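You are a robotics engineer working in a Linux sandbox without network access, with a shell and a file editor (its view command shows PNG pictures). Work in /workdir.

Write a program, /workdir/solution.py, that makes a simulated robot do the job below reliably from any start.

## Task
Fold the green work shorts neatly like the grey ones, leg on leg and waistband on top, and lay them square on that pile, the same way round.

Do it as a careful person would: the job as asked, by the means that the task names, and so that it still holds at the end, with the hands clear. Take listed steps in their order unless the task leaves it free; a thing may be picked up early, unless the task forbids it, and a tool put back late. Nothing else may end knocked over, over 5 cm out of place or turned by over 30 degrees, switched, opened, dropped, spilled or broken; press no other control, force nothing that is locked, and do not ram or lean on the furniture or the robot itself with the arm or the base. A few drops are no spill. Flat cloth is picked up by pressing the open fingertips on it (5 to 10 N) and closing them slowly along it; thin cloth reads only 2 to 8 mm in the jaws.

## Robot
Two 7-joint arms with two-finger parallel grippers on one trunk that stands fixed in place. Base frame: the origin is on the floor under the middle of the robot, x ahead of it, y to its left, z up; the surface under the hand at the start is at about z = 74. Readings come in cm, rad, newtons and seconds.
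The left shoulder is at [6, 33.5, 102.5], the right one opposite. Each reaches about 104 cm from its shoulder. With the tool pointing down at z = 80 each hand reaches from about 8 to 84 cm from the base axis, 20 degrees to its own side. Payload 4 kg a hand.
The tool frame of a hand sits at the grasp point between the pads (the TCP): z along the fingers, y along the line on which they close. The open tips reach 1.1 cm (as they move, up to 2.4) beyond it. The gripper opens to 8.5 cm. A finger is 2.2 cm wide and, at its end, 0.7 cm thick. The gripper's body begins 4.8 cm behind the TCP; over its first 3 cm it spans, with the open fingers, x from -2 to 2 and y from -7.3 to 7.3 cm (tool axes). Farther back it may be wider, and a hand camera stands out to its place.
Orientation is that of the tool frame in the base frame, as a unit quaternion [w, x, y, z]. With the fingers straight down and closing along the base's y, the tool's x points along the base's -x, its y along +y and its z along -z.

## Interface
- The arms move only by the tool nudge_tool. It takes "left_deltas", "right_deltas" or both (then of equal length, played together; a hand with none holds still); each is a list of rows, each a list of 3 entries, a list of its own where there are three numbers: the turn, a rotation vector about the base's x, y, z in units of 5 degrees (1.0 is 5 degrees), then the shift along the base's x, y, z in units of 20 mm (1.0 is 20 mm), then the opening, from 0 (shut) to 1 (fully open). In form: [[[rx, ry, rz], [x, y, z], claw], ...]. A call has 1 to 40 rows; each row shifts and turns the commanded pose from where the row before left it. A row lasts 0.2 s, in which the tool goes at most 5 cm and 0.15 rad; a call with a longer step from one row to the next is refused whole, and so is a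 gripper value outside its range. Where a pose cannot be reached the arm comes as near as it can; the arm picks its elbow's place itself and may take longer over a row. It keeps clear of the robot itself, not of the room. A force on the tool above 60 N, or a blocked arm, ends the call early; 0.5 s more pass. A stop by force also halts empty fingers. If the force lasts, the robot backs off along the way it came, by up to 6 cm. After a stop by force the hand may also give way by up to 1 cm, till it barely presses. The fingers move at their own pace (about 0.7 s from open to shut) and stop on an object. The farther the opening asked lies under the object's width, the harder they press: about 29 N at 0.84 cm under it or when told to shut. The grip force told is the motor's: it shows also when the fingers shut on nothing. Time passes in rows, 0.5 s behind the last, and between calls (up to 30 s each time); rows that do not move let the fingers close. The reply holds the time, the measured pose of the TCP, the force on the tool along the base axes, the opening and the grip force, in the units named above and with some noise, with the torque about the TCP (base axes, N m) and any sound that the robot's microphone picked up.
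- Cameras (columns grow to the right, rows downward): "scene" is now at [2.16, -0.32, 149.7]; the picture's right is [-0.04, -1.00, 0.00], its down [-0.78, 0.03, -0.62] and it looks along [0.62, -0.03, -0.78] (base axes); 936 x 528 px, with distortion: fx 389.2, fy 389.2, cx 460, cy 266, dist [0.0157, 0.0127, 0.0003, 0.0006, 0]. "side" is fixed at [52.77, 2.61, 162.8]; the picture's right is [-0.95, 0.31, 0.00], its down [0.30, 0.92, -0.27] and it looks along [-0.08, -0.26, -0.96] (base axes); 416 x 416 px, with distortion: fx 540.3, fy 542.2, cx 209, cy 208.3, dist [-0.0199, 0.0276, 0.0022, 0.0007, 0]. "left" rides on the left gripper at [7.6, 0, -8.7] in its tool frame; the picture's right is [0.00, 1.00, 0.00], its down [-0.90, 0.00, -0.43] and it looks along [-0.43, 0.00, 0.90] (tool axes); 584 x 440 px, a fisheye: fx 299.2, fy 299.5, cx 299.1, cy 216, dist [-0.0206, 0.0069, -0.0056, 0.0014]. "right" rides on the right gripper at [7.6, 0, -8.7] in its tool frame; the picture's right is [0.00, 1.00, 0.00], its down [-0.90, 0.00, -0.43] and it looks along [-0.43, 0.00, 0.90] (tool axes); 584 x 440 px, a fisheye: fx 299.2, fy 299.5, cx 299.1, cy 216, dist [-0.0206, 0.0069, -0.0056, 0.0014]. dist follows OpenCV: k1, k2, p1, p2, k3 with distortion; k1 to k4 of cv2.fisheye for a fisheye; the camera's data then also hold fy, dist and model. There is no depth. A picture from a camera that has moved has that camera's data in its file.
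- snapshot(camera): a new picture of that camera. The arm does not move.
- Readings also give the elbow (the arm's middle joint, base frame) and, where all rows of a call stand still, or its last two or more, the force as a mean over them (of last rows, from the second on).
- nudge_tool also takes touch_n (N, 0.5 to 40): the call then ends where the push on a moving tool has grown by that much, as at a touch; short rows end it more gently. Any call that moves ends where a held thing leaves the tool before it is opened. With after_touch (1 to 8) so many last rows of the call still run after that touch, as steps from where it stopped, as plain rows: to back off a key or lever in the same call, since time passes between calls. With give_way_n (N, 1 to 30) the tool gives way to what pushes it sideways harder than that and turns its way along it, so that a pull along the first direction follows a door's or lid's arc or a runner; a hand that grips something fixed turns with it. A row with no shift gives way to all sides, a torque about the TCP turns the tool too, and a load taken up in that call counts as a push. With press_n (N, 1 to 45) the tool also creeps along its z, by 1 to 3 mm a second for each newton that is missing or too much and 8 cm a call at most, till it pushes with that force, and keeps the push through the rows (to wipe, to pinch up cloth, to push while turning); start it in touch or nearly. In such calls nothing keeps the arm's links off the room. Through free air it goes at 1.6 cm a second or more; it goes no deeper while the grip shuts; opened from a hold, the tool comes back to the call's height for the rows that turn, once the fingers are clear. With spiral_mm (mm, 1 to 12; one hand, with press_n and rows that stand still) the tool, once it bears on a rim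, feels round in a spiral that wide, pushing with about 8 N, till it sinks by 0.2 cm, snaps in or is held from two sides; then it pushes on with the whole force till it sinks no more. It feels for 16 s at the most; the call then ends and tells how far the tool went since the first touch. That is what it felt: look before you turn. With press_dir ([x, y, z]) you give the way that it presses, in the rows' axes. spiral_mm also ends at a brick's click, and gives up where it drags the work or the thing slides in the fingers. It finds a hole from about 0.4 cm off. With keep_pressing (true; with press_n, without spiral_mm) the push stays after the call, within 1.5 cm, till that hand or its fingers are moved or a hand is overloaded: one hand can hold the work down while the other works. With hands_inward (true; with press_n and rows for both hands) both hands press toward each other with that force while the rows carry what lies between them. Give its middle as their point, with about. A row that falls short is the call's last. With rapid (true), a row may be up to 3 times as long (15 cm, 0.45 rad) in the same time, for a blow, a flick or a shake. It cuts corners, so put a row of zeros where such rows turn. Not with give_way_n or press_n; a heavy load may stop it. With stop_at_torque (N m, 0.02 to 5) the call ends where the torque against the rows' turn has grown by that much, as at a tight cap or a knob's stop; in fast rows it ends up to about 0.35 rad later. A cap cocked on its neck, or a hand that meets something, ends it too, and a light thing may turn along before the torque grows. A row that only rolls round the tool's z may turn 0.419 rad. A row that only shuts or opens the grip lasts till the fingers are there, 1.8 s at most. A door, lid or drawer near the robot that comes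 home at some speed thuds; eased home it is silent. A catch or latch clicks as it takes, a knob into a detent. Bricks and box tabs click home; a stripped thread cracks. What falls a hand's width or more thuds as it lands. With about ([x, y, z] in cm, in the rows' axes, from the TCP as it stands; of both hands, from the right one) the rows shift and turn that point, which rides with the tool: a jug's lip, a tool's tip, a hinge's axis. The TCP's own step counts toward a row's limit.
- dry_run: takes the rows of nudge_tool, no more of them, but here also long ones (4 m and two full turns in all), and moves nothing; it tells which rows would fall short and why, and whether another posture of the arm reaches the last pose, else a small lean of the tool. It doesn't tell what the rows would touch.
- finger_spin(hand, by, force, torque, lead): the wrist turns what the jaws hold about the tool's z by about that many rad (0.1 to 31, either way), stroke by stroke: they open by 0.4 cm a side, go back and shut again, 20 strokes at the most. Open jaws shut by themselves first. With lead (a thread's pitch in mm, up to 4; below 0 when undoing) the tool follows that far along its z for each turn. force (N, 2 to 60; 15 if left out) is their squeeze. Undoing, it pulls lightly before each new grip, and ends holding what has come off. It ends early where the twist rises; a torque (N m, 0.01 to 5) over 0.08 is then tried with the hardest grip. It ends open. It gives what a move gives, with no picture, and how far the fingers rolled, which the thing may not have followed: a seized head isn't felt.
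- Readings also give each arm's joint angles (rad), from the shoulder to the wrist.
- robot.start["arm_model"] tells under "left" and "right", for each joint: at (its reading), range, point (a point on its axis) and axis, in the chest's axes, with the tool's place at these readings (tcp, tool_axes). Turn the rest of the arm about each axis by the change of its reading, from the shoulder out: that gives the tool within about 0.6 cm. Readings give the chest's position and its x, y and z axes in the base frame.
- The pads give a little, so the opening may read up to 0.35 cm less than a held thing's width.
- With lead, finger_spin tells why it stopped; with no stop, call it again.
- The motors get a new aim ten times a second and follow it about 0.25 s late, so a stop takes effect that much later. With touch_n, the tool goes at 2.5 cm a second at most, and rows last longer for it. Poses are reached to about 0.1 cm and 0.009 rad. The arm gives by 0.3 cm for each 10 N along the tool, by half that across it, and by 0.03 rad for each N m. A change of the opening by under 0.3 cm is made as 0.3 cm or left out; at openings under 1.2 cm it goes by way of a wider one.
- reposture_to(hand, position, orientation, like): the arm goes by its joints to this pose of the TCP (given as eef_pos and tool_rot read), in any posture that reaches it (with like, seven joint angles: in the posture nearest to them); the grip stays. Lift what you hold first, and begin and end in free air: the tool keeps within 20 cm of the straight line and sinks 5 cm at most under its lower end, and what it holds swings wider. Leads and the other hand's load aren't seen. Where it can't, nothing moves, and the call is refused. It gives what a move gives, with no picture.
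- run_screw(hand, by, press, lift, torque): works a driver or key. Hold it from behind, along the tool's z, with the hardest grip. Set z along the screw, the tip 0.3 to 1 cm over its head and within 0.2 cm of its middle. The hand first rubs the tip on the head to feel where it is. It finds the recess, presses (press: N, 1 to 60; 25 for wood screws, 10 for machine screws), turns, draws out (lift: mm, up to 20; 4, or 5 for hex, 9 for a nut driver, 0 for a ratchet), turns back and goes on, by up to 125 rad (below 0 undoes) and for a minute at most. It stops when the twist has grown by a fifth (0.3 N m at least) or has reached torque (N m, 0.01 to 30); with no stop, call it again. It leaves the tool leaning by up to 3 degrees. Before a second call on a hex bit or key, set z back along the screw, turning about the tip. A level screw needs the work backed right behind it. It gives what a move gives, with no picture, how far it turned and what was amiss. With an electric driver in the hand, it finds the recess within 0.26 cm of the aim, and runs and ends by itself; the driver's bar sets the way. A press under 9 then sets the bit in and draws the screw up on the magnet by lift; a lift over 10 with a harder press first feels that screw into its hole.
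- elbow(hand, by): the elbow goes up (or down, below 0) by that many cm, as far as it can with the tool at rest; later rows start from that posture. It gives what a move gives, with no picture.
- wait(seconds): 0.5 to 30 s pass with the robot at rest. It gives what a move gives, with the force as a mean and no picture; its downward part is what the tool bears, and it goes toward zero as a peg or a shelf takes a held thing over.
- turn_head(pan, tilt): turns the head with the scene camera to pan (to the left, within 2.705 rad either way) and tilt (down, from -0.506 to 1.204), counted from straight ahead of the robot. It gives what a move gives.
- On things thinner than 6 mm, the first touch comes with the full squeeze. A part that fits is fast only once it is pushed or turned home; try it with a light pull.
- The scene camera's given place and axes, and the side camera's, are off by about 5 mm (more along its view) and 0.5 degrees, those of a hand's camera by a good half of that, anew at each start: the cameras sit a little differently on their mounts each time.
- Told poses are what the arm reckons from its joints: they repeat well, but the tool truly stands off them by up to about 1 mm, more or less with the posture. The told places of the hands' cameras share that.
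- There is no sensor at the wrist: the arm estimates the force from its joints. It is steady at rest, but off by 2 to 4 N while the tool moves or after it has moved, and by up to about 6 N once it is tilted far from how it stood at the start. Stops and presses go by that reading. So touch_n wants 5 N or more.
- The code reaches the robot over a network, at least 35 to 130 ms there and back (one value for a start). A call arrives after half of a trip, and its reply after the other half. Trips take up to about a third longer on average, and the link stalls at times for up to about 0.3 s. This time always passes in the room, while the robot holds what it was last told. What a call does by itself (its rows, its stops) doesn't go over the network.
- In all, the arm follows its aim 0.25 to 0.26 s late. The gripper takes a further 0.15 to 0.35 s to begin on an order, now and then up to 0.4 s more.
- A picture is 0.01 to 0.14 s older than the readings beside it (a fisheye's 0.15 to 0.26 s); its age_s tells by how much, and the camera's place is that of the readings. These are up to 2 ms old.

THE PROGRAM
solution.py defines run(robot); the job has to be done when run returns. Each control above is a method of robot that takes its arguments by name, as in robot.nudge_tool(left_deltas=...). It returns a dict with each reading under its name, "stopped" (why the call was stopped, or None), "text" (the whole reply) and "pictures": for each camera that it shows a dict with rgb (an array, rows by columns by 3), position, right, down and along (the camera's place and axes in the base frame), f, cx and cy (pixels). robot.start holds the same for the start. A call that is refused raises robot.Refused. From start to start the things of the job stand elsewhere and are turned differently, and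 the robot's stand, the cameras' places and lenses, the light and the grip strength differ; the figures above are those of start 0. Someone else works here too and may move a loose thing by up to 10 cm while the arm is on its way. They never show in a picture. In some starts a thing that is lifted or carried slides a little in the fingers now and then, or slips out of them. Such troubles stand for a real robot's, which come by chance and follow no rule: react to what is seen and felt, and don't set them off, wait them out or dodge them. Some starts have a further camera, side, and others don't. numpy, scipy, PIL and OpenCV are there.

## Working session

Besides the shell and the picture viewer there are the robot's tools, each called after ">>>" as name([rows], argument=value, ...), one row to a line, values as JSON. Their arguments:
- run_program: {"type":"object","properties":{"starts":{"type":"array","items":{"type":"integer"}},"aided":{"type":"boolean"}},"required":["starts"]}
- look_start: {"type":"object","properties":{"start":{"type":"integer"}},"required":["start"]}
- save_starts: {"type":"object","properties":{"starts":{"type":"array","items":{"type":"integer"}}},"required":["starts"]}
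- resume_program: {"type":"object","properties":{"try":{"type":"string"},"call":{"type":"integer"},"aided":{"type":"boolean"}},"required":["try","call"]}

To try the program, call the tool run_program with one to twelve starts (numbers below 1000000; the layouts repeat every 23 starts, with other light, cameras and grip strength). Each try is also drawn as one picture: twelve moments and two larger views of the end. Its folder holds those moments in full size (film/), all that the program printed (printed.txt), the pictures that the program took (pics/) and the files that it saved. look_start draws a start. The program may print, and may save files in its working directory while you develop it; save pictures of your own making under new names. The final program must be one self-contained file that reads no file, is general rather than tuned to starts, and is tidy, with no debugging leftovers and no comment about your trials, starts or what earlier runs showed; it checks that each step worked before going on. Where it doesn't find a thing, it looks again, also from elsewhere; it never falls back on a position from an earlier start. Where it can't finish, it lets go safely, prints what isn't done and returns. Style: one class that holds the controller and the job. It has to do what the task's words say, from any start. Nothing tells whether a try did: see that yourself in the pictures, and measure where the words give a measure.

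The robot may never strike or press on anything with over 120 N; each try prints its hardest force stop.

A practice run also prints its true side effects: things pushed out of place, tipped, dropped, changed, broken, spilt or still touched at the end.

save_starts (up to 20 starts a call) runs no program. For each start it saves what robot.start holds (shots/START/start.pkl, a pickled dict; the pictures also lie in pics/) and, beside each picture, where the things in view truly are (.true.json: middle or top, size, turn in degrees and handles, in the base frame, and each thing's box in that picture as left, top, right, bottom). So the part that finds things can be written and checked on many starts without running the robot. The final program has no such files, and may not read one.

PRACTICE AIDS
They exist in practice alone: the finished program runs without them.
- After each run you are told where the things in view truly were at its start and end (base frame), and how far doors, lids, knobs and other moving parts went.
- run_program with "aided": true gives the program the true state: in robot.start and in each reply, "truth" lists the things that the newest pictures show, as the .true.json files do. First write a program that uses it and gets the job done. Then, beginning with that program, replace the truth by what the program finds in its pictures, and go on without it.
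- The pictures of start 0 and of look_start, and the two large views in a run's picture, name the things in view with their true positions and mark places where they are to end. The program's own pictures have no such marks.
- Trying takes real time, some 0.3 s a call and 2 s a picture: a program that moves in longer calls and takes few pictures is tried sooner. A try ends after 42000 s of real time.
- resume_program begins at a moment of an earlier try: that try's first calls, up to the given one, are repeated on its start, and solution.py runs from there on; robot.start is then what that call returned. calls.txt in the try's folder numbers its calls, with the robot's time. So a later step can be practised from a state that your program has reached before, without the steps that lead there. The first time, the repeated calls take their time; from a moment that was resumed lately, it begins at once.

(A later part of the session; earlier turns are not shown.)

```bash
cd /workdir; cat dev/src/00_head.py dev/src/10_motion.py
```

```text
"""Fold the green shorts like the grey ones and lay them square on their pile.

Lengths are in cm and angles in degrees, in the robot's base frame unless a name says otherwise.
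"""
import collections
import contextlib
import itertools

import cv2
import numpy as np
from scipy.ndimage import map_coordinates
from scipy.optimize import least_squares
from scipy.spatial import cKDTree
from scipy.spatial.transform import Rotation

HANDS = ("left", "right")
OTHER = {"left": "right", "right": "left"}
SIDE = {"left": 1, "right": -1}
SHOULDER = {"left": np.array([6.0, 33.5, 102.5]), "right": np.array([6.0, -33.5, 102.5])}
UPPER_ARM, FOREARM = 42.0, 31.4
ARM = 72.7                      # longest way from shoulder to wrist that is used
WRIST_TO_TIP = 33.35            # wrist centre to the shut fingertips
TCP_TO_TIP = 2.4
JAW = 8.5                       # widest opening
TABLE = 74.0                    # height of the table top
PILE = 77.2                     # height of the top of the pile
TRANSIT = 88.0                  # fingertips at this height pass over everything on the tables
SEAM = 44.0                     # span of hands that hold a side seam straight
DIAGONAL = 65.0                 # the most that the shorts hang down from one hand
WIDE = 8.0                      # opening from which a pinch gathers both legs
INSET = 2.3                     # way from the centre fold to the left hand's pinch
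PATIENCE = 1500.0               # seconds after which the job is given up
CELL = 0.2                      # grid of the close top views
VIEW_CELL = 0.5                 # grid of the views of the whole table and of hanging cloth

# One leg of the shorts as (way down from the waist, way out from the centre seam).
LEG = np.array([[0, 0], [0, 18.3], [4, 18.6], [14, 23.6], [26, 27.6], [34, 28.8], [45.5, 29.6], [45.5, 5], [30, 0]])
CORNER = {"left": LEG[1], "right": LEG[6]}      # the ends of the side seam, by the hand that takes them
LANDING = [[15, 23], [29, -21]]                 # where those of the lower leg come to lie, from the crease


class ShortsFolder:
    """Controller and job.

    A pose is [x, y, z, heading, lean x, lean y]: the place of the shut fingertips, the direction
    in which the hand's camera stands out (the jaws close across it) and the way the fingers lean.
    A frame is (origin, yaw). A shape is the top view of a piece of cloth (see shape_of).
    """

    def __init__(self, robot):
        self.robot = robot
        self.reading = robot.start
        self.heading = {hand: self.away(hand, self.reading[hand + "_eef_pos"])
                        - side * np.degrees(self.reading[hand + "_joint angles"][6]) for hand, side in SIDE.items()}
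        self.opening = {hand: JAW for hand in HANDS}
        self.held = {}              # direction of the cloth in each hand's jaws from its heading; newest grip last
        self.table = None           # frame at the table's near left corner
        self.table_width = None
        self.pile = None            # measures of the pile (see measure_parcel)
        self.work = None            # frame on the free part of the table, square to it
        self.crease = None          # frame at the middle of the line on which leg is to be folded onto leg
        self.leg = None             # frame at the middle of the waist, with the first axis down the legs
        self.allowance = np.zeros(3)        # ahead, aside and yaw by which to aim off the pile, after a miss
        self.gaze = None
        self.fallback = self.take_corner    # the step to go back to after a setback with empty hands
        self.misses = 0             # setbacks since the last good grip
        self.tries = collections.Counter()      # how often each step has been begun

    # ---------------------------------------------------------------- geometry

    @staticmethod
    def unit(angle):
        return np.array([np.cos(np.radians(angle)), np.sin(np.radians(angle))])

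    @staticmethod
    def bearing(vector):
        return float(np.degrees(np.arctan2(vector[1], vector[0])))

    @staticmethod
    def wrap(angle, about=0.0):
        return (angle - about + 180) % 360 - 180 + about

    def out_of(self, frame, points):
        """Base coordinates of points given in a frame."""
        origin, yaw = frame
        return origin + np.asarray(points, float) @ np.array([self.unit(yaw), self.unit(yaw + 90)])

    def into(self, frame, points):
        """A frame's coordinates of points given in the base frame."""
        origin, yaw = frame
        return (np.asarray(points, float)[..., :2] - origin) @ np.array([self.unit(yaw), self.unit(yaw + 90)]).T

    def spot(self, frame, ahead, aside, height):
        return np.array([*self.out_of(frame, [ahead, aside]), height])

    # ------------------------------------------------------------------ motion

    @staticmethod
    def tilt_of(pose):
        return Rotation.from_rotvec(np.radians([pose[5], -pose[4], 0]))

    def turn_of(self, pose):
        return self.tilt_of(pose) * Rotation.from_euler("xz", [180, pose[3]], degrees=True)

    def axis_of(self, pose):
        return self.tilt_of(pose).apply([0, 0, -1])

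    def pose_now(self, hand):
        w, x, y, z = self.reading[hand + "_tool_rot"]
        turn = Rotation.from_quat([x, y, z, w])
        axis = turn.apply([0, 0, 1])
        lean = np.degrees(np.arccos(np.clip(-axis[2], -1, 1))) * self.unit(self.bearing(axis))
        pose = np.array([*(self.reading[hand + "_eef_pos"] + TCP_TO_TIP * axis), 0, *lean])
        pose[3] = self.wrap(self.bearing((self.tilt_of(pose).inv() * turn).apply([1, 0, 0])), self.heading[hand])
        return pose

    def away(self, hand, point):
        """Direction from a hand's shoulder to a point."""
        return self.bearing(np.asarray(point)[:2] - SHOULDER[hand][:2])

    @staticmethod
    def strain(hand, point, axes):
        """How awkward it is for an arm to have its fingertips at a point, for each direction of the fingers."""
        wrists = np.asarray(point) - WRIST_TO_TIP * axes - SHOULDER[hand]
        span = np.linalg.norm(wrists, axis=1)
        at_wrist, at_shoulder = (np.arccos(np.clip((span ** 2 + near ** 2 - far ** 2) / (2 * span * near), -1, 1))
                                 for near, far in ((FOREARM, UPPER_ARM), (UPPER_ARM, FOREARM)))
        bend = np.degrees(np.arccos(np.clip((axes * wrists).sum(1) / span, -1, 1)) - at_wrist)
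        steep = np.degrees(np.arcsin(wrists[:, 2] / span) + at_shoulder) - 78       # the elbow would flip over the shoulder
        cost = 4 * steep.clip(0) + 8 * (span - ARM + 1.9).clip(0) + 2 * (15 - bend).clip(0)
        return np.where((span > ARM) | (span < 27) | (bend > 83) | (bend < 6), np.inf, cost)

    def least_lean(self, hand, point, direction, preferred=0.0):
        """The lean toward a direction, nearest to the preferred one, that reaches a point; or None."""
        leans = np.arange(-60.0, 100.0)
        axes = np.column_stack([np.outer(np.sin(np.radians(leans)), self.unit(direction)), -np.cos(np.radians(leans))])
        cost = abs(leans - preferred) + self.strain(hand, point, axes)
        return leans[cost.argmin()] if cost.min() < np.inf else None

    def in_reach(self, hand, point, most=85.0):
        lean = self.least_lean(hand, point, self.away(hand, point))
        return lean is not None and lean <= most

    def pose_at(self, hand, point, heading, preferred=0.0):
        """The most upright pose in reach at a point."""
        direction = self.away(hand, point)
        lean = self.least_lean(hand, point, direction, preferred)
        if lean is None:
            raise RuntimeError(f"the {hand} hand cannot reach {np.round(point).tolist()}")
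        return np.array([*point, heading, *(lean * self.unit(direction))])

    def pose_on(self, hand, point, heading, give=90.0, preferred=0.0, reverse=0.0):
        """A pose with both fingertips level at a point, near a heading or (at a cost) its reverse: as
        far points need a lean, and that only goes across the jaws, the heading may give way."""
        direction, options = self.away(hand, point), []
        for change, flip in itertools.product(np.arange(-give, give + 1, 5.0), (0, 1)):
            turned = self.wrap(heading + change + 180 * flip, direction)
            lean = self.least_lean(hand, point, turned, preferred) if abs(turned - direction) < 110 else None
            if lean is not None and -35 <= lean <= 58:
                pose = np.array([*point, turned, *(lean * self.unit(turned))])
                pose[2] += 1.1 * abs(np.sin(np.radians(lean)))
                if self.clear_of_room(pose):
                    options.append((abs(lean - preferred) + 0.7 * abs(change) + 0.02 * abs(turned - direction) + reverse * flip, pose))
        if not options:
            raise RuntimeError(f"the {hand} hand cannot get at {np.round(point).tolist()}")
        return min(options, key=lambda option: option[0])[1]

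    def skeleton(self, hand, pose):
        """Points along the middle of an arm with its elbow up, and how far its wrist is bent down or aside."""
        shoulder, axis = SHOULDER[hand], self.axis_of(pose)
        wrist = pose[:3] - WRIST_TO_TIP * axis
        span = np.linalg.norm(wrist - shoulder)
        pitch = (np.arcsin((wrist[2] - shoulder[2]) / span)
                 + np.arccos(min(1, (span ** 2 + UPPER_ARM ** 2 - FOREARM ** 2) / (2 * span * UPPER_ARM))))
        elbow = shoulder + UPPER_ARM * np.array([*np.cos(pitch) * self.unit(self.away(hand, wrist)), np.sin(pitch)])
        forearm = (wrist - elbow) / FOREARM
        bent_up = axis[2] > forearm[2] and abs(self.wrap(self.bearing(axis) - self.bearing(forearm))) < 25
        return (np.vstack([np.linspace(a, b, 12) for a, b in ((shoulder, elbow), (elbow, wrist), (wrist, pose[:3]))]),
                np.degrees(np.arccos(min(1, axis @ forearm))) * (-1 if bent_up else 1))

    @staticmethod
    def gap(arm, other):
        return np.linalg.norm(arm[:, None] - other, axis=2).min()

    def roomiest(self, options):
        """Of poses for each hand, given as (cost, pose), the pair that best keeps the arms apart
        and the wrists bent: a straight wrist makes the elbow swing."""
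        def cost(pair):
            (left_cost, left_arm, _), (right_cost, right_arm, _) = pair
            return left_cost + right_cost + 40 * max(0, 15.5 - self.gap(left_arm, right_arm))

        rated = [[(own + 0.5 * np.linalg.norm(pose[4:]) + 5 * max(0, 34 - bend), arm, pose)
                  for own, pose in options[hand] for arm, bend in [self.skeleton(hand, pose)]] for hand in HANDS]
        return {hand: pose for hand, (*_, pose) in zip(HANDS, min(itertools.product(*rated), key=cost))}

    def clear_of_room(self, pose):
        """Whether the hand stays off the wall on the right and off the higher, crowded table on the left."""
        body = [[x, y, z] for x, half, depths in ((2, 7.3, (-7, -10)), (-2, 7.3, (-7, -10)), (10, 4.5, (-10, -13)),
                                                 (-4.5, 4.5, (-12, -20)), (0, 5, (0,)))
                for y in (-half, half) for z in depths]
        points = pose[:3] + self.turn_of(pose).apply(body)
        aside = self.into(self.table, points)[:, 1]
        return bool(((aside < 0) | (points[:, 2] > TRANSIT - 1)).all() and aside.min() > -self.table_width)

    def nudge(self, rows, **options):
        try:
            self.reading = self.robot.nudge_tool(**{hand + "_deltas": part for hand, part in rows.items()}, **options)
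        except self.robot.Refused as refusal:
            raise RuntimeError(f"a move was refused: {refusal}") from None
        for hand in rows:
            self.heading[hand] = self.pose_now(hand)[3]

    def move(self, paths, pace=4.7, rest=0, **options):
        """Take hands through poses, in step with each other, at most so many cm a row."""
        paths = {hand: np.atleast_2d(path) for hand, path in paths.items()}
        tracks = {hand: [self.pose_now(hand)] for hand in paths}
        for index, stride in enumerate(np.broadcast_to(pace, len(next(iter(paths.values()))))):
            count = 1
            for hand, path in paths.items():
                change = path[index] - tracks[hand][-1]
                lean = np.linalg.norm(change[4:])
                turn = np.radians(np.hypot(abs(change[3]) + 0.5 * lean, lean))
                count = max(count, (np.linalg.norm(change[:3]) + TCP_TO_TIP * np.radians(lean)) / stride, turn / (0.42 if "rapid" in options else 0.14))
            for hand, path in paths.items():
                tracks[hand] += [self.drawn_in(hand, pose) for pose in np.linspace(tracks[hand][-1], path[index], int(np.ceil(count)) + 1)[1:]]
        tracks = {hand: track + track[-1:] * rest for hand, track in tracks.items()}
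        done, stops, length = 0, 0, len(next(iter(tracks.values()))) - 1
        while done < length:
            last = length if length - done <= 40 else done + 20
            self.heading.update({hand: track[last][3] for hand, track in tracks.items()})
            self.nudge({hand: self.rows_of(hand, track[done:last + 1]) for hand, track in tracks.items()}, **options)
            self.check_hold()
            misses = np.max([np.linalg.norm(np.array(track)[done:last + 1, :3] - self.pose_now(hand)[:3], axis=1)
                             for hand, track in tracks.items()], axis=0)
            if self.reading["stopped"] and "touch_n" in options:
                return
            reached = last if misses[-1] < 1.5 else done + int(misses.argmin())
            stops += bool(self.reading["stopped"])
            hit = self.reading["stopped"] and "arm was blocked;" not in self.reading["stopped"]      # a bare block is a lagging joint
            if hit or stops > 1 or reached == done or misses.min() > 5:
                raise RuntimeError(f"a move fell {misses[-1]:.0f} cm short ({self.reading['stopped']})")
            done = reached
            if done < last:
                length += 1
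                for hand, track in tracks.items():
                    self.heading[hand] = track[done][3]
                    track[done:done + 1] = np.linspace(self.pose_now(hand), track[done + 1], 3)[:2]

    def drawn_in(self, hand, pose):
        """A pose on the way, moved toward the shoulder if it is out of reach."""
        wrist = pose[:3] - WRIST_TO_TIP * self.axis_of(pose) - SHOULDER[hand]
        return pose - np.r_[wrist * max(0, 1 - ARM / np.linalg.norm(wrist)), 0, 0, 0]

    def rows_of(self, hand, track):
        turns = [self.turn_of(pose) for pose in track]
        places = [pose[:3] - TCP_TO_TIP * self.axis_of(pose) for pose in track]
        return [[(np.degrees((turns[i + 1] * turns[i].inv()).as_rotvec()) / 5).tolist(),
                 ((places[i + 1] - places[i]) / 2).tolist(), self.opening[hand] / JAW] for i in range(len(track) - 1)]

    def stay(self, hands, rows=1, **options):
        """Rows without motion, in which the jaws go to their opening or the hands press."""
        self.nudge({hand: [[[0, 0, 0], [0, 0, 0], self.opening[hand] / JAW]] * rows for hand in hands}, **options)

    def check_hold(self):
        empty = [hand for hand in self.held if self.reading[hand + "_finger_gap"] < 0.09]
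        for hand in empty:
            del self.held[hand]
        if empty:
            raise RuntimeError(f"the {empty[0]} hand has no cloth")

    @staticmethod
    def raised(pose, by):
        return pose + np.array([0, 0, by, 0, 0, 0])

    def travel(self, goals):
        """Take empty hands to poses, rising first where they are low."""
        paths = {}
        for hand, goal in goals.items():
            now = self.pose_now(hand)
            far = np.linalg.norm(goal[:2] - now[:2]) > 12
            paths[hand] = [self.raised(now, max(0, (TRANSIT if far else min(goal[2], TRANSIT)) - now[2])), goal]
        self.move(paths)

    def release(self, hands, opening=5.0):
        self.opening.update({hand: opening for hand in hands})
        for hand in hands:
            self.held.pop(hand, None)
        self.stay(hands)

    def lift(self, by):
        self.move({hand: self.raised(self.pose_now(hand), by) for hand in self.held})

    def park(self):
        """Put the empty hands beside the place of work, out of the head camera's way."""
        points = {hand: self.spot(self.work, 2, 43 * SIDE[hand], 100) for hand in HANDS if hand not in self.held}
        goals = {hand: self.pose_at(hand, point, self.away(hand, point)) for hand, point in points.items()
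                 if np.linalg.norm(self.pose_now(hand)[:3] - point) > 3}
        if goals:
            self.travel(goals)
            self.untwist(goals)

    def untwist(self, hands, inward=1.7):
        """Bring arms whose elbow has gone over the shoulder, or too far in or out, back to the plain posture."""
        for hand in hands:
            joints, place = self.reading[hand + "_joint angles"], self.reading[hand + "_eef_pos"]
            if joints[1] < 0 or not -1.7 < joints[2] < inward or abs(joints[4]) > 1.7:
                away = self.away(hand, place)
                first, last = -SIDE[hand] * np.radians([away, self.heading[hand] - away])
                try:
                    self.reading = self.robot.reposture_to(hand=hand, position=place, orientation=self.reading[hand + "_tool_rot"],
                                                           like=[float(first), 0.3, 0.0, 1.7, 0.0, 1.2, float(last)])
                except self.robot.Refused:
                    pass

    def look(self, name):
        """A camera's picture and data, with a mask of where its own fingers don't block its view."""
        camera = dict(self.robot.snapshot(camera=name)["pictures"][name])
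        camera["clear"] = np.ones(camera["rgb"].shape[:2], np.uint8)
        if name in HANDS:
            pose, inner = self.pose_now(name), self.reading[name + "_finger_gap"] / 2 - 0.3
            for spans in (((-1.3, 1.3), (inner, inner + 2.2), (0.2, -4)), ((-1.3, 1.3), (-inner, -inner - 2.2), (0.2, -4)),
                          ((-2, 2), (inner, 7.5), (-4, -7)), ((-2, 2), (-inner, -7.5), (-4, -7)), ((-2, 2), (-8, 8), (-6.5, -9))):
                corners = pose[:3] + self.turn_of(pose).apply(list(itertools.product(*spans)))
                cv2.fillConvexPoly(camera["clear"], cv2.convexHull(np.int32(self.project(camera, corners))), 0)
        return camera

    def turn_head(self, point):
        if self.gaze is None or np.linalg.norm(self.gaze - point) > 8:
            self.gaze = np.array(point)
            self.reading = self.robot.turn_head(pan=float(np.radians(self.bearing(point))),
                                                tilt=float(min(1.2, np.arctan2(149 - point[2], np.hypot(*point[:2])))))

    def overview(self, height=TABLE + 0.6):
        """The shorts as the head camera sees them."""
        for ahead, aside in ((20, -5), (25, -35), (45, 10)):
            middle = self.spot(self.work, ahead, aside, TABLE)
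            self.turn_head(middle)
            shape = self.shape_of(self.look("scene"), "green", middle, 65, height)
            if shape and shape["area"] > 100:
                return shape
        raise RuntimeError("the shorts are not in sight")

    def viewpoint(self, hand, point, heading, distance):
        """The most upright pose from which the hand's camera has a point in plain view."""
        options = []
        for lean in range(-45, 70, 3):
            pose = np.array([0, 0, 0, heading, *(lean * self.unit(self.away(hand, point)))])
            pose[:3] = point - self.turn_of(pose).apply([7.6 - 0.17 * distance, 0, distance - 11.1])
            strain = self.strain(hand, pose[:3], self.axis_of(pose)[None])[0] if self.clear_of_room(pose) else np.inf
            options.append((abs(lean - 6) + strain, pose))
        cost, pose = min(options, key=lambda option: option[0])
        if cost == np.inf:
            raise RuntimeError(f"the {hand} hand cannot look at {np.round(point).tolist()}")
        return pose

    def inspect(self, hand, colour, point, height, heading=None, radius=34):
        """A piece of cloth as a hand's camera sees it from above."""
        self.travel({hand: self.viewpoint(hand, [*point, height], self.away(hand, point) if heading is None else heading, 37)})
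        shape = self.shape_of(self.look(hand), colour, point, radius, height)
        if shape is None and colour == "green":
            raise RuntimeError("the shorts are not where they were")
        return shape

    # ------------------------------------------------------------------- grips

    @staticmethod
    def shortening(opening):
        """How much shorter the fingers are at an opening than when shut."""
        return TCP_TO_TIP + 3.28 - np.sqrt(5.72 ** 2 - (opening / 2 - 0.55) ** 2)

    def ground(self, point):
        """Height of what the fingers would land on at a point."""
        ahead, aside = self.into(self.pile["frame"], point)
        return PILE if -3 < ahead < self.pile["length"] + 3 and -3 < -aside < self.pile["width"] + 3 else TABLE

    def touch_pose(self, hand, point, heading, opening, height, **limits):
        """The pose in which open fingertips are at a height over the ground at a point."""
        pose = self.pose_on(hand, [*point, self.ground(point) + height], heading, **limits)
        pose[2] += self.shortening(opening) * self.axis_of(pose)[2]
        return pose

    def hover_over(self, pose):
        return self.raised(pose + np.r_[-10 * self.axis_of(pose), 0, 0, 0], 4)

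    def shut_on_cloth(self, poses, press=7.0):
        """Press open fingertips down and close them along the cloth."""
        self.move(poses, pace=4)
        self.stay(poses, 3 if max(pose[2] for pose in poses.values()) < PILE else 12, press_n=press, press_dir=[0, 0, -1])
        self.opening.update({hand: 0.0 for hand in poses})
        self.stay(poses, press_n=press, press_dir=[0, 0, -1])

    def pinch_tips(self, tips, opening=5.0, inside=1.6, **limits):
        """Take tips of the cloth, given for each hand as (point, way inward), after a close look."""
        def pose_for(hand, heading=None, give=90.0):
            point, inward = tips[hand]
            pose = self.touch_pose(hand, point + inside * self.unit(inward), inward + 180 if heading is None else heading,
                                   opening, 0.7, give=give, **limits)
            if any(self.gap(self.skeleton(hand, pose)[0], self.skeleton(other, self.pose_now(other))[0]) < 12 for other in self.held):
                raise RuntimeError("the tip of the cloth lies too near the other arm")
            return pose

        self.opening.update({hand: opening for hand in tips})
        unsure = list(tips)
        for _ in range(3):
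            self.travel({hand: self.hover_over(pose_for(hand)) for hand in unsure})
            expected = {hand: tips[hand][0] for hand in unsure}
            tips.update({hand: self.tip_of(self.close_view(hand, point, 18), near=point, within=11) for hand, point in expected.items()})
            self.note("tip", *[x for hand in unsure for x in (expected[hand], *tips[hand])])
            unsure = [hand for hand in unsure if np.linalg.norm(tips[hand][0] - expected[hand]) > 3.5]
            if not unsure:
                break
        poses = {hand: pose_for(hand) for hand in tips}
        poses.update({hand: pose_for(hand, self.heading[hand], 30) for hand in tips if abs(poses[hand][3] - self.heading[hand]) > 60})
        self.move({hand: self.raised(pose, 5) for hand, pose in poses.items()})
        self.shut_on_cloth(poses)
        self.held.update({hand: tips[hand][1] - pose[3] for hand, pose in poses.items()})
        self.check_hold()
        self.misses = 0

    def close_view(self, hand, point, radius):
        """The part of the shorts that a hand's camera sees around a point."""
        shape = self.shape_of(self.look(hand), "green", point, radius, self.ground(point) + 0.6)
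        if shape is None:
            raise RuntimeError("the cloth is not where it was")
        return shape

    def holding(self, hand, point, cloth, lean=0.0):
        """A pose at a point in which the cloth runs out of the jaws in a given direction."""
        direction = self.away(hand, point)
        heading = self.wrap(cloth - self.held[hand], self.wrap(self.heading[hand], direction))
        return self.pose_at(hand, point, float(np.clip(heading, direction - 125, direction + 125)), lean)

    def bar(self, frame, ahead, aside, height, span, rise=0.0):
        """Places for both hands, a span apart across a frame, the right one higher by a rise;
        they come back from a given distance ahead as far as their reach needs."""
        half = np.sqrt(span ** 2 - rise ** 2) / 2
        for shortened in np.arange(ahead, ahead - 60, -1.0):
            points = {hand: self.spot(frame, shortened, aside + side * half, height - side * rise / 2) for hand, side in SIDE.items()}
            if all(self.in_reach(hand, point) for hand, point in points.items()):
                return points
        raise RuntimeError("the hands cannot both reach the place")

    def carry(self, stations, back=0.0, **options):
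        """Move what both hands hold through places. The cloth leaves each pair of jaws toward the
        other hand, turned back toward the robot by a given angle."""
        poses = [self.roomiest({hand: [(0, self.holding(hand, points[hand], self.bearing(points[OTHER[hand]] - points[hand]) - side * back, lean))
                                       for lean in range(0, 41, 5)] for hand, side in SIDE.items()}) for points in stations]
        self.move({hand: [pair[hand] for pair in poses] for hand in HANDS}, **options)

    def span(self):
        return float(np.linalg.norm(self.pose_now("left")[:3] - self.pose_now("right")[:3]))
```

```bash
cd /workdir; cat dev/src/20_sight.py
```

```text
    # ------------------------------------------------------------------- sight

    @staticmethod
    def project(camera, points):
        """Pixels at which a camera sees points."""
        offset = np.asarray(points, float) - np.asarray(camera["position"])
        x, y, z = (offset @ np.asarray(camera[axis]) for axis in ("right", "down", "along"))
        k = list(camera.get("dist", [0] * 5))
        if camera.get("model") == "fisheye":
            radius = np.maximum(np.hypot(x, y), 1e-9)
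            angle = np.arctan2(radius, z)
            scale = angle * np.polyval([*k[3::-1], 1], angle ** 2) / radius
            u, v = x * scale, y * scale
        else:
            a, b = x / np.maximum(z, 1e-3), y / np.maximum(z, 1e-3)
            r2 = np.minimum(a * a + b * b, 9)
            scale = np.polyval([k[4], k[1], k[0], 1], r2)
            u = a * scale + 2 * k[2] * a * b + k[3] * (r2 + 2 * a * a)
            v = b * scale + k[2] * (r2 + 2 * b * b) + 2 * k[3] * a * b
        return np.stack([camera["cx"] + camera["f"] * u, camera["cy"] + camera.get("fy", camera["f"]) * v], -1)

    @staticmethod
    def colours(camera):
        """Masks of table top, green and grey. A camera's colour cast shifts all hues alike, so the
        table's hue is found as the one from which the other two lie at their known distances."""
        red, green, blue = np.log(cv2.GaussianBlur(camera["rgb"].astype(np.float32), (0, 0), 1.0) + 2).transpose(2, 0, 1)
        tint, cool, lit = red + blue - 2 * green, blue - red, green > np.log(40)
        counts = np.histogram2d(tint[lit], cool[lit], 200, [[-1, 1], [-1, 1]])[0]
        common = np.log1p(cv2.GaussianBlur(counts, (0, 0), 2.0) / 10)
        score = (2 * common + np.roll(common, 25, 0) + np.roll(common, (-11, -21), (0, 1)))[76:99, 48:100]
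        best = (np.array(np.unravel_index(score.argmax(), score.shape)) + [76.5, 48.5]) / 100 - 1
        tint, cool = tint - best[0], cool - best[1]
        beige = (abs(tint) < 0.06) & (abs(cool) < 0.08) & lit
        light = green - np.median(green[beige] if beige.any() else green)
        return {"table": beige & (light > -0.45),
                "green": (tint < -0.11) & (tint > -0.55) & (abs(cool) < 0.25) & (green > np.log(22)),
                "grey": (tint > 0.02) & (cool > 0.11) & (light < 0.1)}

    def sample(self, camera, image, points):
        """An image's values at a grid of points in space."""
        pixels = np.clip(self.project(camera, points), -10, 1e4).astype(np.float32)
        return cv2.remap(image.astype(np.float32), pixels[..., 0], pixels[..., 1], cv2.INTER_LINEAR)

    def top_view(self, camera, image, corner, size, height, cell=CELL):
        """An image resampled on a level plane; rows run along x and columns along y from a corner."""
        steps = np.arange(0, size, cell)
        x, y = np.meshgrid(corner[0] + steps, corner[1] + steps, indexing="ij")
        return self.sample(camera, image, np.dstack([x, y, np.full_like(x, height)])), np.dstack([x, y])

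    @staticmethod
    def largest(mask):
        """The largest blob of a mask, with its holes filled, and its outline as (row, column)."""
        mask = cv2.morphologyEx(mask.astype(np.uint8), cv2.MORPH_OPEN, np.ones((3, 3), np.uint8))
        outlines = cv2.findContours(mask, cv2.RETR_EXTERNAL, cv2.CHAIN_APPROX_NONE)[0]
        if not outlines:
            return mask, np.zeros((0, 2))
        outline = max(outlines, key=cv2.contourArea)
        return cv2.drawContours(np.zeros_like(mask), [outline], -1, 1, -1), outline[:, 0, ::-1].astype(float)

    def shape_of(self, camera, colour, centre, radius, height):
        """Top view of the largest thing of a colour on the table around a centre, or None."""
        corner = np.asarray(centre[:2], float) - radius
        view, grid = self.top_view(camera, self.colours(camera)[colour], corner, 2 * radius, height)
        ahead, aside = self.into(self.table, grid).transpose(2, 0, 1)
        mask, outline = self.largest((view > 0.5) & (ahead > -3) & (aside < 0.5) & (aside > 2.5 - self.table_width))
        if mask.sum() * CELL ** 2 < 6:
            return None
        depth = cv2.distanceTransform(mask, cv2.DIST_L2, 5) - cv2.distanceTransform(1 - mask, cv2.DIST_L2, 5)
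        hidden = np.uint8(self.top_view(camera, camera["clear"], corner, 2 * radius, height)[0] < 0.5)
        hidden[[0, -1]] = hidden[:, [0, -1]] = 1
        seen = cv2.dilate(hidden, np.ones((5, 5), np.uint8))[tuple(np.int32(outline).T)] == 0
        if seen.sum() < 10:
            return None
        return {"corner": corner, "cells": grid[mask > 0], "edge": corner + outline[seen] * CELL,
                "cover": grid[(mask | hidden) > 0], "area": mask.sum() * CELL ** 2,
                "depth": cv2.GaussianBlur(np.float64(depth) * CELL, (0, 0), 1.0)}

    @staticmethod
    def depth_in(shape, points):
        """How far points lie inside a shape (below 0: outside)."""
        return map_coordinates(shape["depth"], ((np.atleast_2d(points) - shape["corner"]) / CELL).T, order=1, mode="nearest")

    def tip_of(self, shape, direction=None, near=None, within=np.inf):
        """A sharp tip of a shape as (point, way inward): the one that stands out in a direction,
        else the one near a point, else the sharpest of all."""
        edge, cells = shape["edge"], shape["cover"]
        around = cKDTree(cells)
        score = -30 * around.query_ball_point(edge, 2.9, return_length=True) * CELL ** 2 / (np.pi * 2.9 ** 2)
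        if direction is not None:
            score += edge @ self.unit(direction)
        if near is not None:
            distance = np.linalg.norm(edge - near, axis=1)
            if distance.min() > within:
                raise RuntimeError("the cloth is not where it was")
            score -= np.where(distance > within, np.inf, 0.7 * distance * (direction is None))
        point = edge[score.argmax()]
        return point, self.bearing(cells[around.query_ball_point(point, 3.0)].mean(0) - point)

    def silhouette(self):
        """The hanging shorts as the head camera sees them: cells as (way down from the hands, way
        to the left of their middle), in the upright plane through the hands."""
        hands = [hand for hand in HANDS if hand in self.held]
        tips = np.array([self.pose_now(hand)[:3] for hand in hands])
        middle = tips.mean(0)
        across = self.bearing(tips[0] - tips[1]) if len(tips) == 2 else self.bearing(middle) + 90
        self.turn_head(middle - [0, 0, 32])
        camera = self.look("scene")
        down, aside = np.meshgrid(np.arange(-4, 80, VIEW_CELL), np.arange(-45, 45, VIEW_CELL), indexing="ij")
        points = middle + np.dstack([aside[..., None] * self.unit(across), -down])
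        mask, _ = self.largest(self.sample(camera, self.colours(camera)["green"], points) > 0.5)
        cells = np.column_stack([down[mask > 0], aside[mask > 0]])
        for hand, offset in zip(hands, (tips[:, :2] - middle[:2]) @ self.unit(across)):
            if (np.linalg.norm(cells - [0, offset], axis=1) < 40 / len(hands)).sum() * VIEW_CELL ** 2 < 15:
                del self.held[hand]
                raise RuntimeError(f"the shorts don't hang from the {hand} hand")
        return cells

    def edge_line(self, points, direction):
        """Direction and one point of the straight line along which most of the points lie."""
        if len(points) < 10:
            raise RuntimeError("the folded shorts have no straight edge")
        dx, dy, x, y = cv2.fitLine(np.float32(points), cv2.DIST_HUBER, 0.3, 0.01, 0.01).ravel()
        return (self.bearing([dx, dy]) - direction + 90) % 180 - 90 + direction, np.array([x, y], float)

    def find_table(self, cameras):
        """Take the frame and width of the table under the green shorts from pictures; tell whether they show them."""
        corner = np.array([0.0, -130.0])
        top, green = np.max([[self.top_view(camera, masks[colour], corner, 240, TABLE, VIEW_CELL)[0] for colour in ("table", "green")]
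                             for camera, masks in zip(cameras, map(self.colours, cameras))], axis=0) > 0.5
        solid, heap = (cv2.morphologyEx(np.uint8(mask), cv2.MORPH_OPEN, np.ones((11, 11), np.uint8)) for mask in (top | green, green))
        parts = cv2.connectedComponents(solid)[1]
        part = np.bincount(parts[self.largest(heap)[0] > 0], minlength=1).argmax()
        mask, outline = self.largest(parts == part)
        if part == 0 or mask.sum() * VIEW_CELL ** 2 < 4000:
            return False
        edge = corner + outline * VIEW_CELL
        turns = np.arange(-45, 45, 0.5)
        piles = [sum((np.bincount(np.int32(axis - axis.min())) ** 2).sum() for axis in self.into((0, yaw), edge).T)
                 for yaw in turns]
        yaw = turns[np.argmax(piles)]
        ahead, aside = self.into((0, yaw), edge).T
        front = ahead < np.percentile(ahead, 3) + 80
        sides = []
        for values, within in ((ahead[front], 25), (-aside[front], 25), (aside, 8)):
            values = values[values < np.percentile(values, 2) + within]
            mode = values.min() + np.convolve(np.bincount(np.int32(values - values.min())), [1, 1]).argmax()
            on_line = values[abs(values - mode) < 2]
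            if len(on_line) * VIEW_CELL < 45:
                return False
            sides.append(np.median(on_line))
        self.table = (self.out_of((0, yaw), [sides[0], -sides[1]]), yaw)
        self.table_width = -sides[1] - sides[2]
        return 90 < self.table_width < 110

    def measure_parcel(self, shape, yaw=None):
        """Measures of folded shorts: a frame at the corner where their two folds meet, with the
        first axis toward the waistband, and their length and width. Without a yaw to start from,
        the gap between waistband and hems tells which way round they lie."""
        edge = shape["edge"]
        if yaw is None:
            yaw = min(cv2.minAreaRect(np.float32(edge))[2] + np.arange(4) * 90,
                      key=lambda turn: (edge @ self.unit(turn - 45)).max() - shape["cells"].mean(0) @ self.unit(turn - 45))
        for _ in range(3):
            ahead, aside = self.into((0, yaw), edge).T
            along, across = (ahead - ahead.min()) / np.ptp(ahead), (aside.max() - aside) / np.ptp(aside)
            side_yaw, side = self.edge_line(edge[(across < 0.25) & (abs(along - 0.5) < 0.36)], yaw)
            fold_yaw, fold = self.edge_line(edge[(along < 0.25) & (abs(across - 0.46) < 0.33)], yaw + 90)
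            yaw = (side_yaw + fold_yaw - 90) / 2
        frame = (self.out_of((0, yaw), [fold @ self.unit(yaw), side @ self.unit(yaw + 90)]), self.wrap(yaw))
        ahead, aside = self.into(frame, edge).T
        band = (ahead > 0.7 * ahead.max()) & (aside < -2.5) & (aside > -14)
        return {"frame": frame, "length": float(np.median(ahead[band])) if band.any() else 0.0,
                "width": float(-np.percentile(aside, 2)), "skew": fold_yaw - 90 - side_yaw}

    def fit_leg(self, shape, frame):
        """Fit one leg's outline to a shape, from a first guess of its frame. Gives the frame and,
        for each stretch of the outline, how far inside the shape its points lie."""
        stretches = [np.linspace(a, b, 3 + int(np.linalg.norm(a - b) / 1.5))[1:-1] for a, b in zip(LEG, np.roll(LEG, -1, 0))]
        points = np.vstack(stretches)
        fit = least_squares(lambda p: self.depth_in(shape, self.out_of((p[:2], p[2]), points)),
                            [*frame[0], frame[1]], loss="soft_l1", f_scale=0.5, x_scale=[1, 1, 2])
        frame = (fit.x[:2], fit.x[2])
        return frame, [self.depth_in(shape, self.out_of(frame, stretch)) for stretch in stretches]
```

```bash
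cd /workdir; cat dev/src/30_spread.py
```

```text
    # ------------------------------------------------------------------ survey

    def survey(self):
        """Find the table and the pile, and choose the place of work."""
        cameras = [self.robot.start["pictures"]["scene"]]
        for apart, point in ((41, [55, -14]), (18, [50, -40]), (41, [55, 15]), (18, [35, -50])):
            self.move({hand: self.pose_at(hand, [38, apart * side, 96], (apart - 21) * side) for hand, side in SIDE.items()})
            self.untwist(HANDS)
            self.turn_head(np.array([*point, TABLE]))
            cameras.append(self.look("scene"))
            if self.find_table(cameras):
                break
        else:
            raise RuntimeError("the table with the shorts is not in sight")
        self.measure_pile(*self.out_of(self.table, [[23, 25 - self.table_width], [50, 30 - self.table_width], [25, -45]]))
        self.crease = self.choose_crease()
        ahead, aside = self.into(self.table, self.crease[0])
        self.work = (self.out_of(self.table, [min(ahead, 14), aside]), self.table[1])
        self.note("work", self.into(self.table, self.crease[0]), self.crease[1] - self.table[1], self.runway(self.crease)[1],
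                  "pile", self.into(self.table, self.pile["frame"][0]), self.pile["frame"][1] - self.table[1])
        return self.take_corner

    def measure_pile(self, *places):
        """Look for the pile at places with the right hand's camera, and measure it from right above."""
        self.opening["right"] = JAW
        for middle in places:
            for _ in range(4):
                shape = self.inspect("right", "grey", middle, PILE, self.table[1])
                if shape is None or shape["area"] < 200:
                    break
                expected, middle = middle, shape["cells"].mean(0)
                if np.linalg.norm(middle - expected) < 5:
                    self.pile = self.measure_parcel(shape)
                    return
        raise RuntimeError("the pile is not in sight")

    def runway(self, crease):
        """The line along which the shorts are trailed onto the table, as a frame at its near end,
        and its length. It runs at a slant, which draws the hem of the lower leg out sideways."""
        frame, steps = (self.out_of(crease, [-9, 0]), crease[1] - 28), np.arange(60.0)
        distances = [np.linalg.norm(self.out_of(frame, np.column_stack([steps, np.full_like(steps, side * SEAM / 2)]))
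                                    - SHOULDER[hand][:2], axis=1) for hand, side in SIDE.items()]
        return frame, steps[np.max(distances, axis=0) < 97].max(initial=0)

    def choose_crease(self):
        """The frame in which the spread shorts are on the free table and best within reach."""
        pile = self.into(self.table, self.pile["frame"][0])[1]

        def score(crease):
            ends = {hand: self.out_of(crease, [-9, 21 * side]) for hand, side in SIDE.items()}
            waist, hem = (self.into(self.table, self.out_of(crease, points)) for points in ([[0, 23], [18, 23]], [[0, -23], [30, -25]]))
            margins = [waist[0, 0] - 5, hem[0, 0] - 5, *(-6 - waist[:, 1]), *(hem[:, 1] - pile), (self.runway(crease)[1] - 46) / 3,
                       *((end[0] - 20) / 2 for end in ends.values()),
                       *((np.linalg.norm(end - SHOULDER[hand][:2]) - 22) / 2 for hand, end in ends.items()),
                       (99 - np.linalg.norm(self.out_of(crease, [30, -23]) - SHOULDER["right"][:2])) / 2]
            return -np.exp(-np.array(margins)).sum()

        return max(((self.out_of(self.table, [ahead, pile / 2 + aside]), self.table[1] + turn)
                    for turn in range(0, 21, 2) for ahead in range(6, 24) for aside in range(-8, 1)), key=score)

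    # --------------------------------------------------------------- spreading

    def take_corner(self):
        """Take the sharpest tip of the shorts that is easy to get at, however they lie; with the
        left hand unless it is far for that one or on the pile's side. Later tries go deeper into
        the cloth, where a narrow pinch takes the top layer alone."""
        def hand_for(point, most):
            return "left" if self.into(self.pile["frame"], middle)[1] > 0 and self.in_reach("left", [*point, TABLE], most) else "right"

        self.fallback = self.take_corner
        self.park()
        middle = self.overview(TABLE + 3)["cells"].mean(0)
        shape = self.inspect(hand_for(middle, 35), "green", middle, self.ground(middle) + 0.7, radius=40)
        ahead, aside = self.into(self.table, shape["edge"]).T
        distance = np.min([np.linalg.norm(shape["edge"] - shoulder[:2], axis=1) for shoulder in SHOULDER.values()], axis=0)
        easy = (ahead > 2) & (aside < -7) & (distance < 96)
        if easy.any():
            shape["edge"] = shape["edge"][easy]
        tip, attempt = self.tip_of(shape), self.tries["take_corner"] % 3
        if hand_for(tip[0], 48) != hand_for(middle, 35):
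            self.park()
        opening, inside = (4.2 + 0.5 * attempt, 4.2) if self.ground(middle) == PILE else [(6.2, 3.9), (4.2, 0.9), (5.2, 2.4)][attempt]
        self.pinch_tips({hand_for(tip[0], 48): tip}, opening, inside)
        return self.take_lowest

    def hang(self, hand, wanted):
        """Let the shorts hang from one hand over the place on the table that is nearest to the
        wanted one and in reach of both hands; gives that place and how far down they hang."""
        def cost(place):
            own, other = (np.linalg.norm(self.out_of(self.table, place) - SHOULDER[name][:2]) for name in (hand, OTHER[hand]))
            return np.linalg.norm(np.subtract(place, wanted)) + 20 * max(0, own - 93, other - 88)

        if OTHER[hand] in self.held:
            self.release([OTHER[hand]])
        self.park()
        now, place = self.pose_now(hand), np.array(min(itertools.product(range(16, 46), range(-50, -17)), key=cost))
        top = self.holding(hand, self.spot(self.table, *place, 146), self.table[1] - 90 * SIDE[hand])
        rise = self.pose_at(hand, [*(now[:2] + top[:2]) / 2, max(now[2] + 5, 108)], now[3])
        self.move({hand: [self.raised(now, 5), rise, top] if now[2] < 120 else top}, rest=2)
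        return place, min(self.silhouette()[:, 0].max(), DIAGONAL)

    def trail(self, hand, places):
        """Take one hand through places over the table, with the cloth trailing behind it."""
        points = [self.spot(self.table, *place) for place in places]
        behind = self.bearing(points[0] - points[-1])
        self.move({hand: [self.holding(hand, point, behind) for point in points]}, pace=4.2)
        return behind

    def take_lowest(self):
        """Let the shorts hang from the newest grip, trail their lowest tip on the table and take it.
        The hand goes farther than it sinks, so that the tip doesn't stay tucked under."""
        if self.tries["take_lowest"] % 6 == 0 or self.misses > 1:
            return self.put_down
        hand = list(self.held)[-1]
        start, length = self.hang(hand, (42, -34 - 16 * SIDE[hand]))
        ends = np.column_stack([np.arange(16, 40), np.full(24, min(start[1] + 40 * SIDE[hand], -7))])
        end = ends[np.linalg.norm(self.out_of(self.table, ends) - SHOULDER[hand][:2], axis=1).clip(0, 44).argmax()]
        touch, drop = TABLE + length + 2 - 5 * self.misses, np.clip(np.linalg.norm(end - start) - 15, 27, 30)
        behind = self.trail(hand, [(*start, touch), (*(start + end) / 2, touch - 0.38 * drop), (*end, max(touch - drop, 92))])
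        tip = self.tip_of(self.overview(), (behind + self.wrap(self.table[1] - 90 * SIDE[hand], behind)) / 2,
                          near=self.out_of(self.table, start), within=26)
        self.pinch_tips({OTHER[hand]: tip}, inside=1.6 if self.tries["take_lowest"] % 3 else 3.5)
        return self.stretch

    def stretch(self):
        """Draw the two tips apart: how far the cloth sags between them and to which side its bulk
        hangs tell which corners they are."""
        first = np.clip(self.span(), 24, 34)
        self.lift(4)
        self.carry([self.bar(self.work, 26, 0, 135, first)])
        self.carry([self.bar(self.work, 26, 0, 135, SEAM - 1)], pace=1.5, rest=2, touch_n=12)
        if self.span() < SEAM - 3:
            return self.take_lowest
        down, aside = self.silhouette().T
        sag = down[abs(aside) < 4].min(initial=50)
        taut = sag < 5
        self.note("drape", self.span(), sag, down.max(), aside[down > min(32, down.max() - 1)].mean(), len(down) / 4)
        if down.max() < (50 if taut else 42) or len(down) * VIEW_CELL ** 2 < (1200 if taut else 850):
            return self.take_lowest
        bulk = aside[down > 32].mean()
        if taut:
            return self.turn_over if bulk > -3 else self.hand_over
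        if abs(bulk) < 4.5 and sag > 10:
            return self.take_waist
        return self.take_apex if bulk > 0 else self.hand_over

    def lay_roughly(self, hand, least_slant):
        """Trail what hangs between the hands onto the table and free a hand; gives the trail's far end
        and direction. It is as near, as slanted and as short as that hand needs to reach there."""
        def on_trail(ahead, slant, way, aside=0.0):
            return self.out_of((self.out_of(self.work, [ahead, 23]), self.work[1] - slant), [way, aside])

        def cost(choice):
            ahead, slant, way = choice
            beyond = np.linalg.norm(on_trail(*choice, -5 - 6 * SIDE[hand]) - SHOULDER[hand][:2]) - 90
            return 10 * max(0, beyond) + slant - 3 * way - ahead

        span, nearest = self.span() - 2, 8 - self.into(self.table, self.work[0])[0]
        ahead, slant, way = min(itertools.product(np.linspace(4, nearest, 4), range(least_slant, 60, 5), range(26, 41, 2)), key=cost)
        self.note("rough", ahead, slant, way)
        drop = 1.4 * way - 16
        stations = [self.bar((on_trail(ahead, slant, share * way), self.work[1] - share * np.clip(2 * slant - 50, 0, 40)), 0, -span / 2, height, span)
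                    for share, height in ((0.75, 133), (1, 123), (0.9, 123 - 0.2 * drop), (0.38, 123 - 0.7 * drop), (0, 123 - drop))]
        stations[-1][hand][2] = 83
        stations.append({name: np.array([*point[:2], 83]) for name, point in stations[-1].items()})
        self.carry(stations, pace=4.2)
        self.release([hand])
        return on_trail(ahead, slant, way, -5 - 6 * SIDE[hand]), self.work[1] - slant

    def take_apex(self):
        """Held by a waist corner (left) and the far hem corner, the shorts hang in a point: the other hem corner."""
        if self.tries["take_apex"] % 3 == 0:
            return self.take_lowest
        end, direction = self.lay_roughly("right", 25)
        self.note("end", end)
        self.pinch_tips({"right": self.tip_of(self.overview(), direction + 25, near=end, within=16)}, opening=5.5, inside=1.8)
        return self.stretch

    def take_waist(self):
        """Held by both hem corners, the shorts hang with the waist down."""
        if self.tries["take_waist"] % 3 == 0:
            return self.take_lowest
        end, direction = self.lay_roughly("left", 0)
        self.note("end", end)
        self.park()
        self.pinch_tips({"left": self.tip_of(self.overview(), direction + 50, near=end, within=22)})
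        return self.stretch

    def put_down(self):
        """Let the shorts sink onto the free table in a heap, for a fresh start."""
        hand = list(self.held)[-1]
        place, _ = self.hang(hand, (38, -34))
        self.trail(hand, [(*place, 135), (22, -28, TABLE + 5)])
        self.release([hand])
        return self.take_corner

    def hand_over(self):
        """The right hand has a waist corner: lay it down for the left hand."""
        (ahead, aside), length = self.hang("right", (45, -38))
        self.trail("right", [(ahead, aside, TABLE + length), (min(ahead, 35), -22, 110), (26, -30, 92), (18, -42, TABLE + 1.5)])
        corner = self.pose_now("right")[:2]
        self.release(["right"])
        self.park()
        self.pinch_tips({"left": self.tip_of(self.overview(), near=corner, within=10)})
        return self.take_lowest
```

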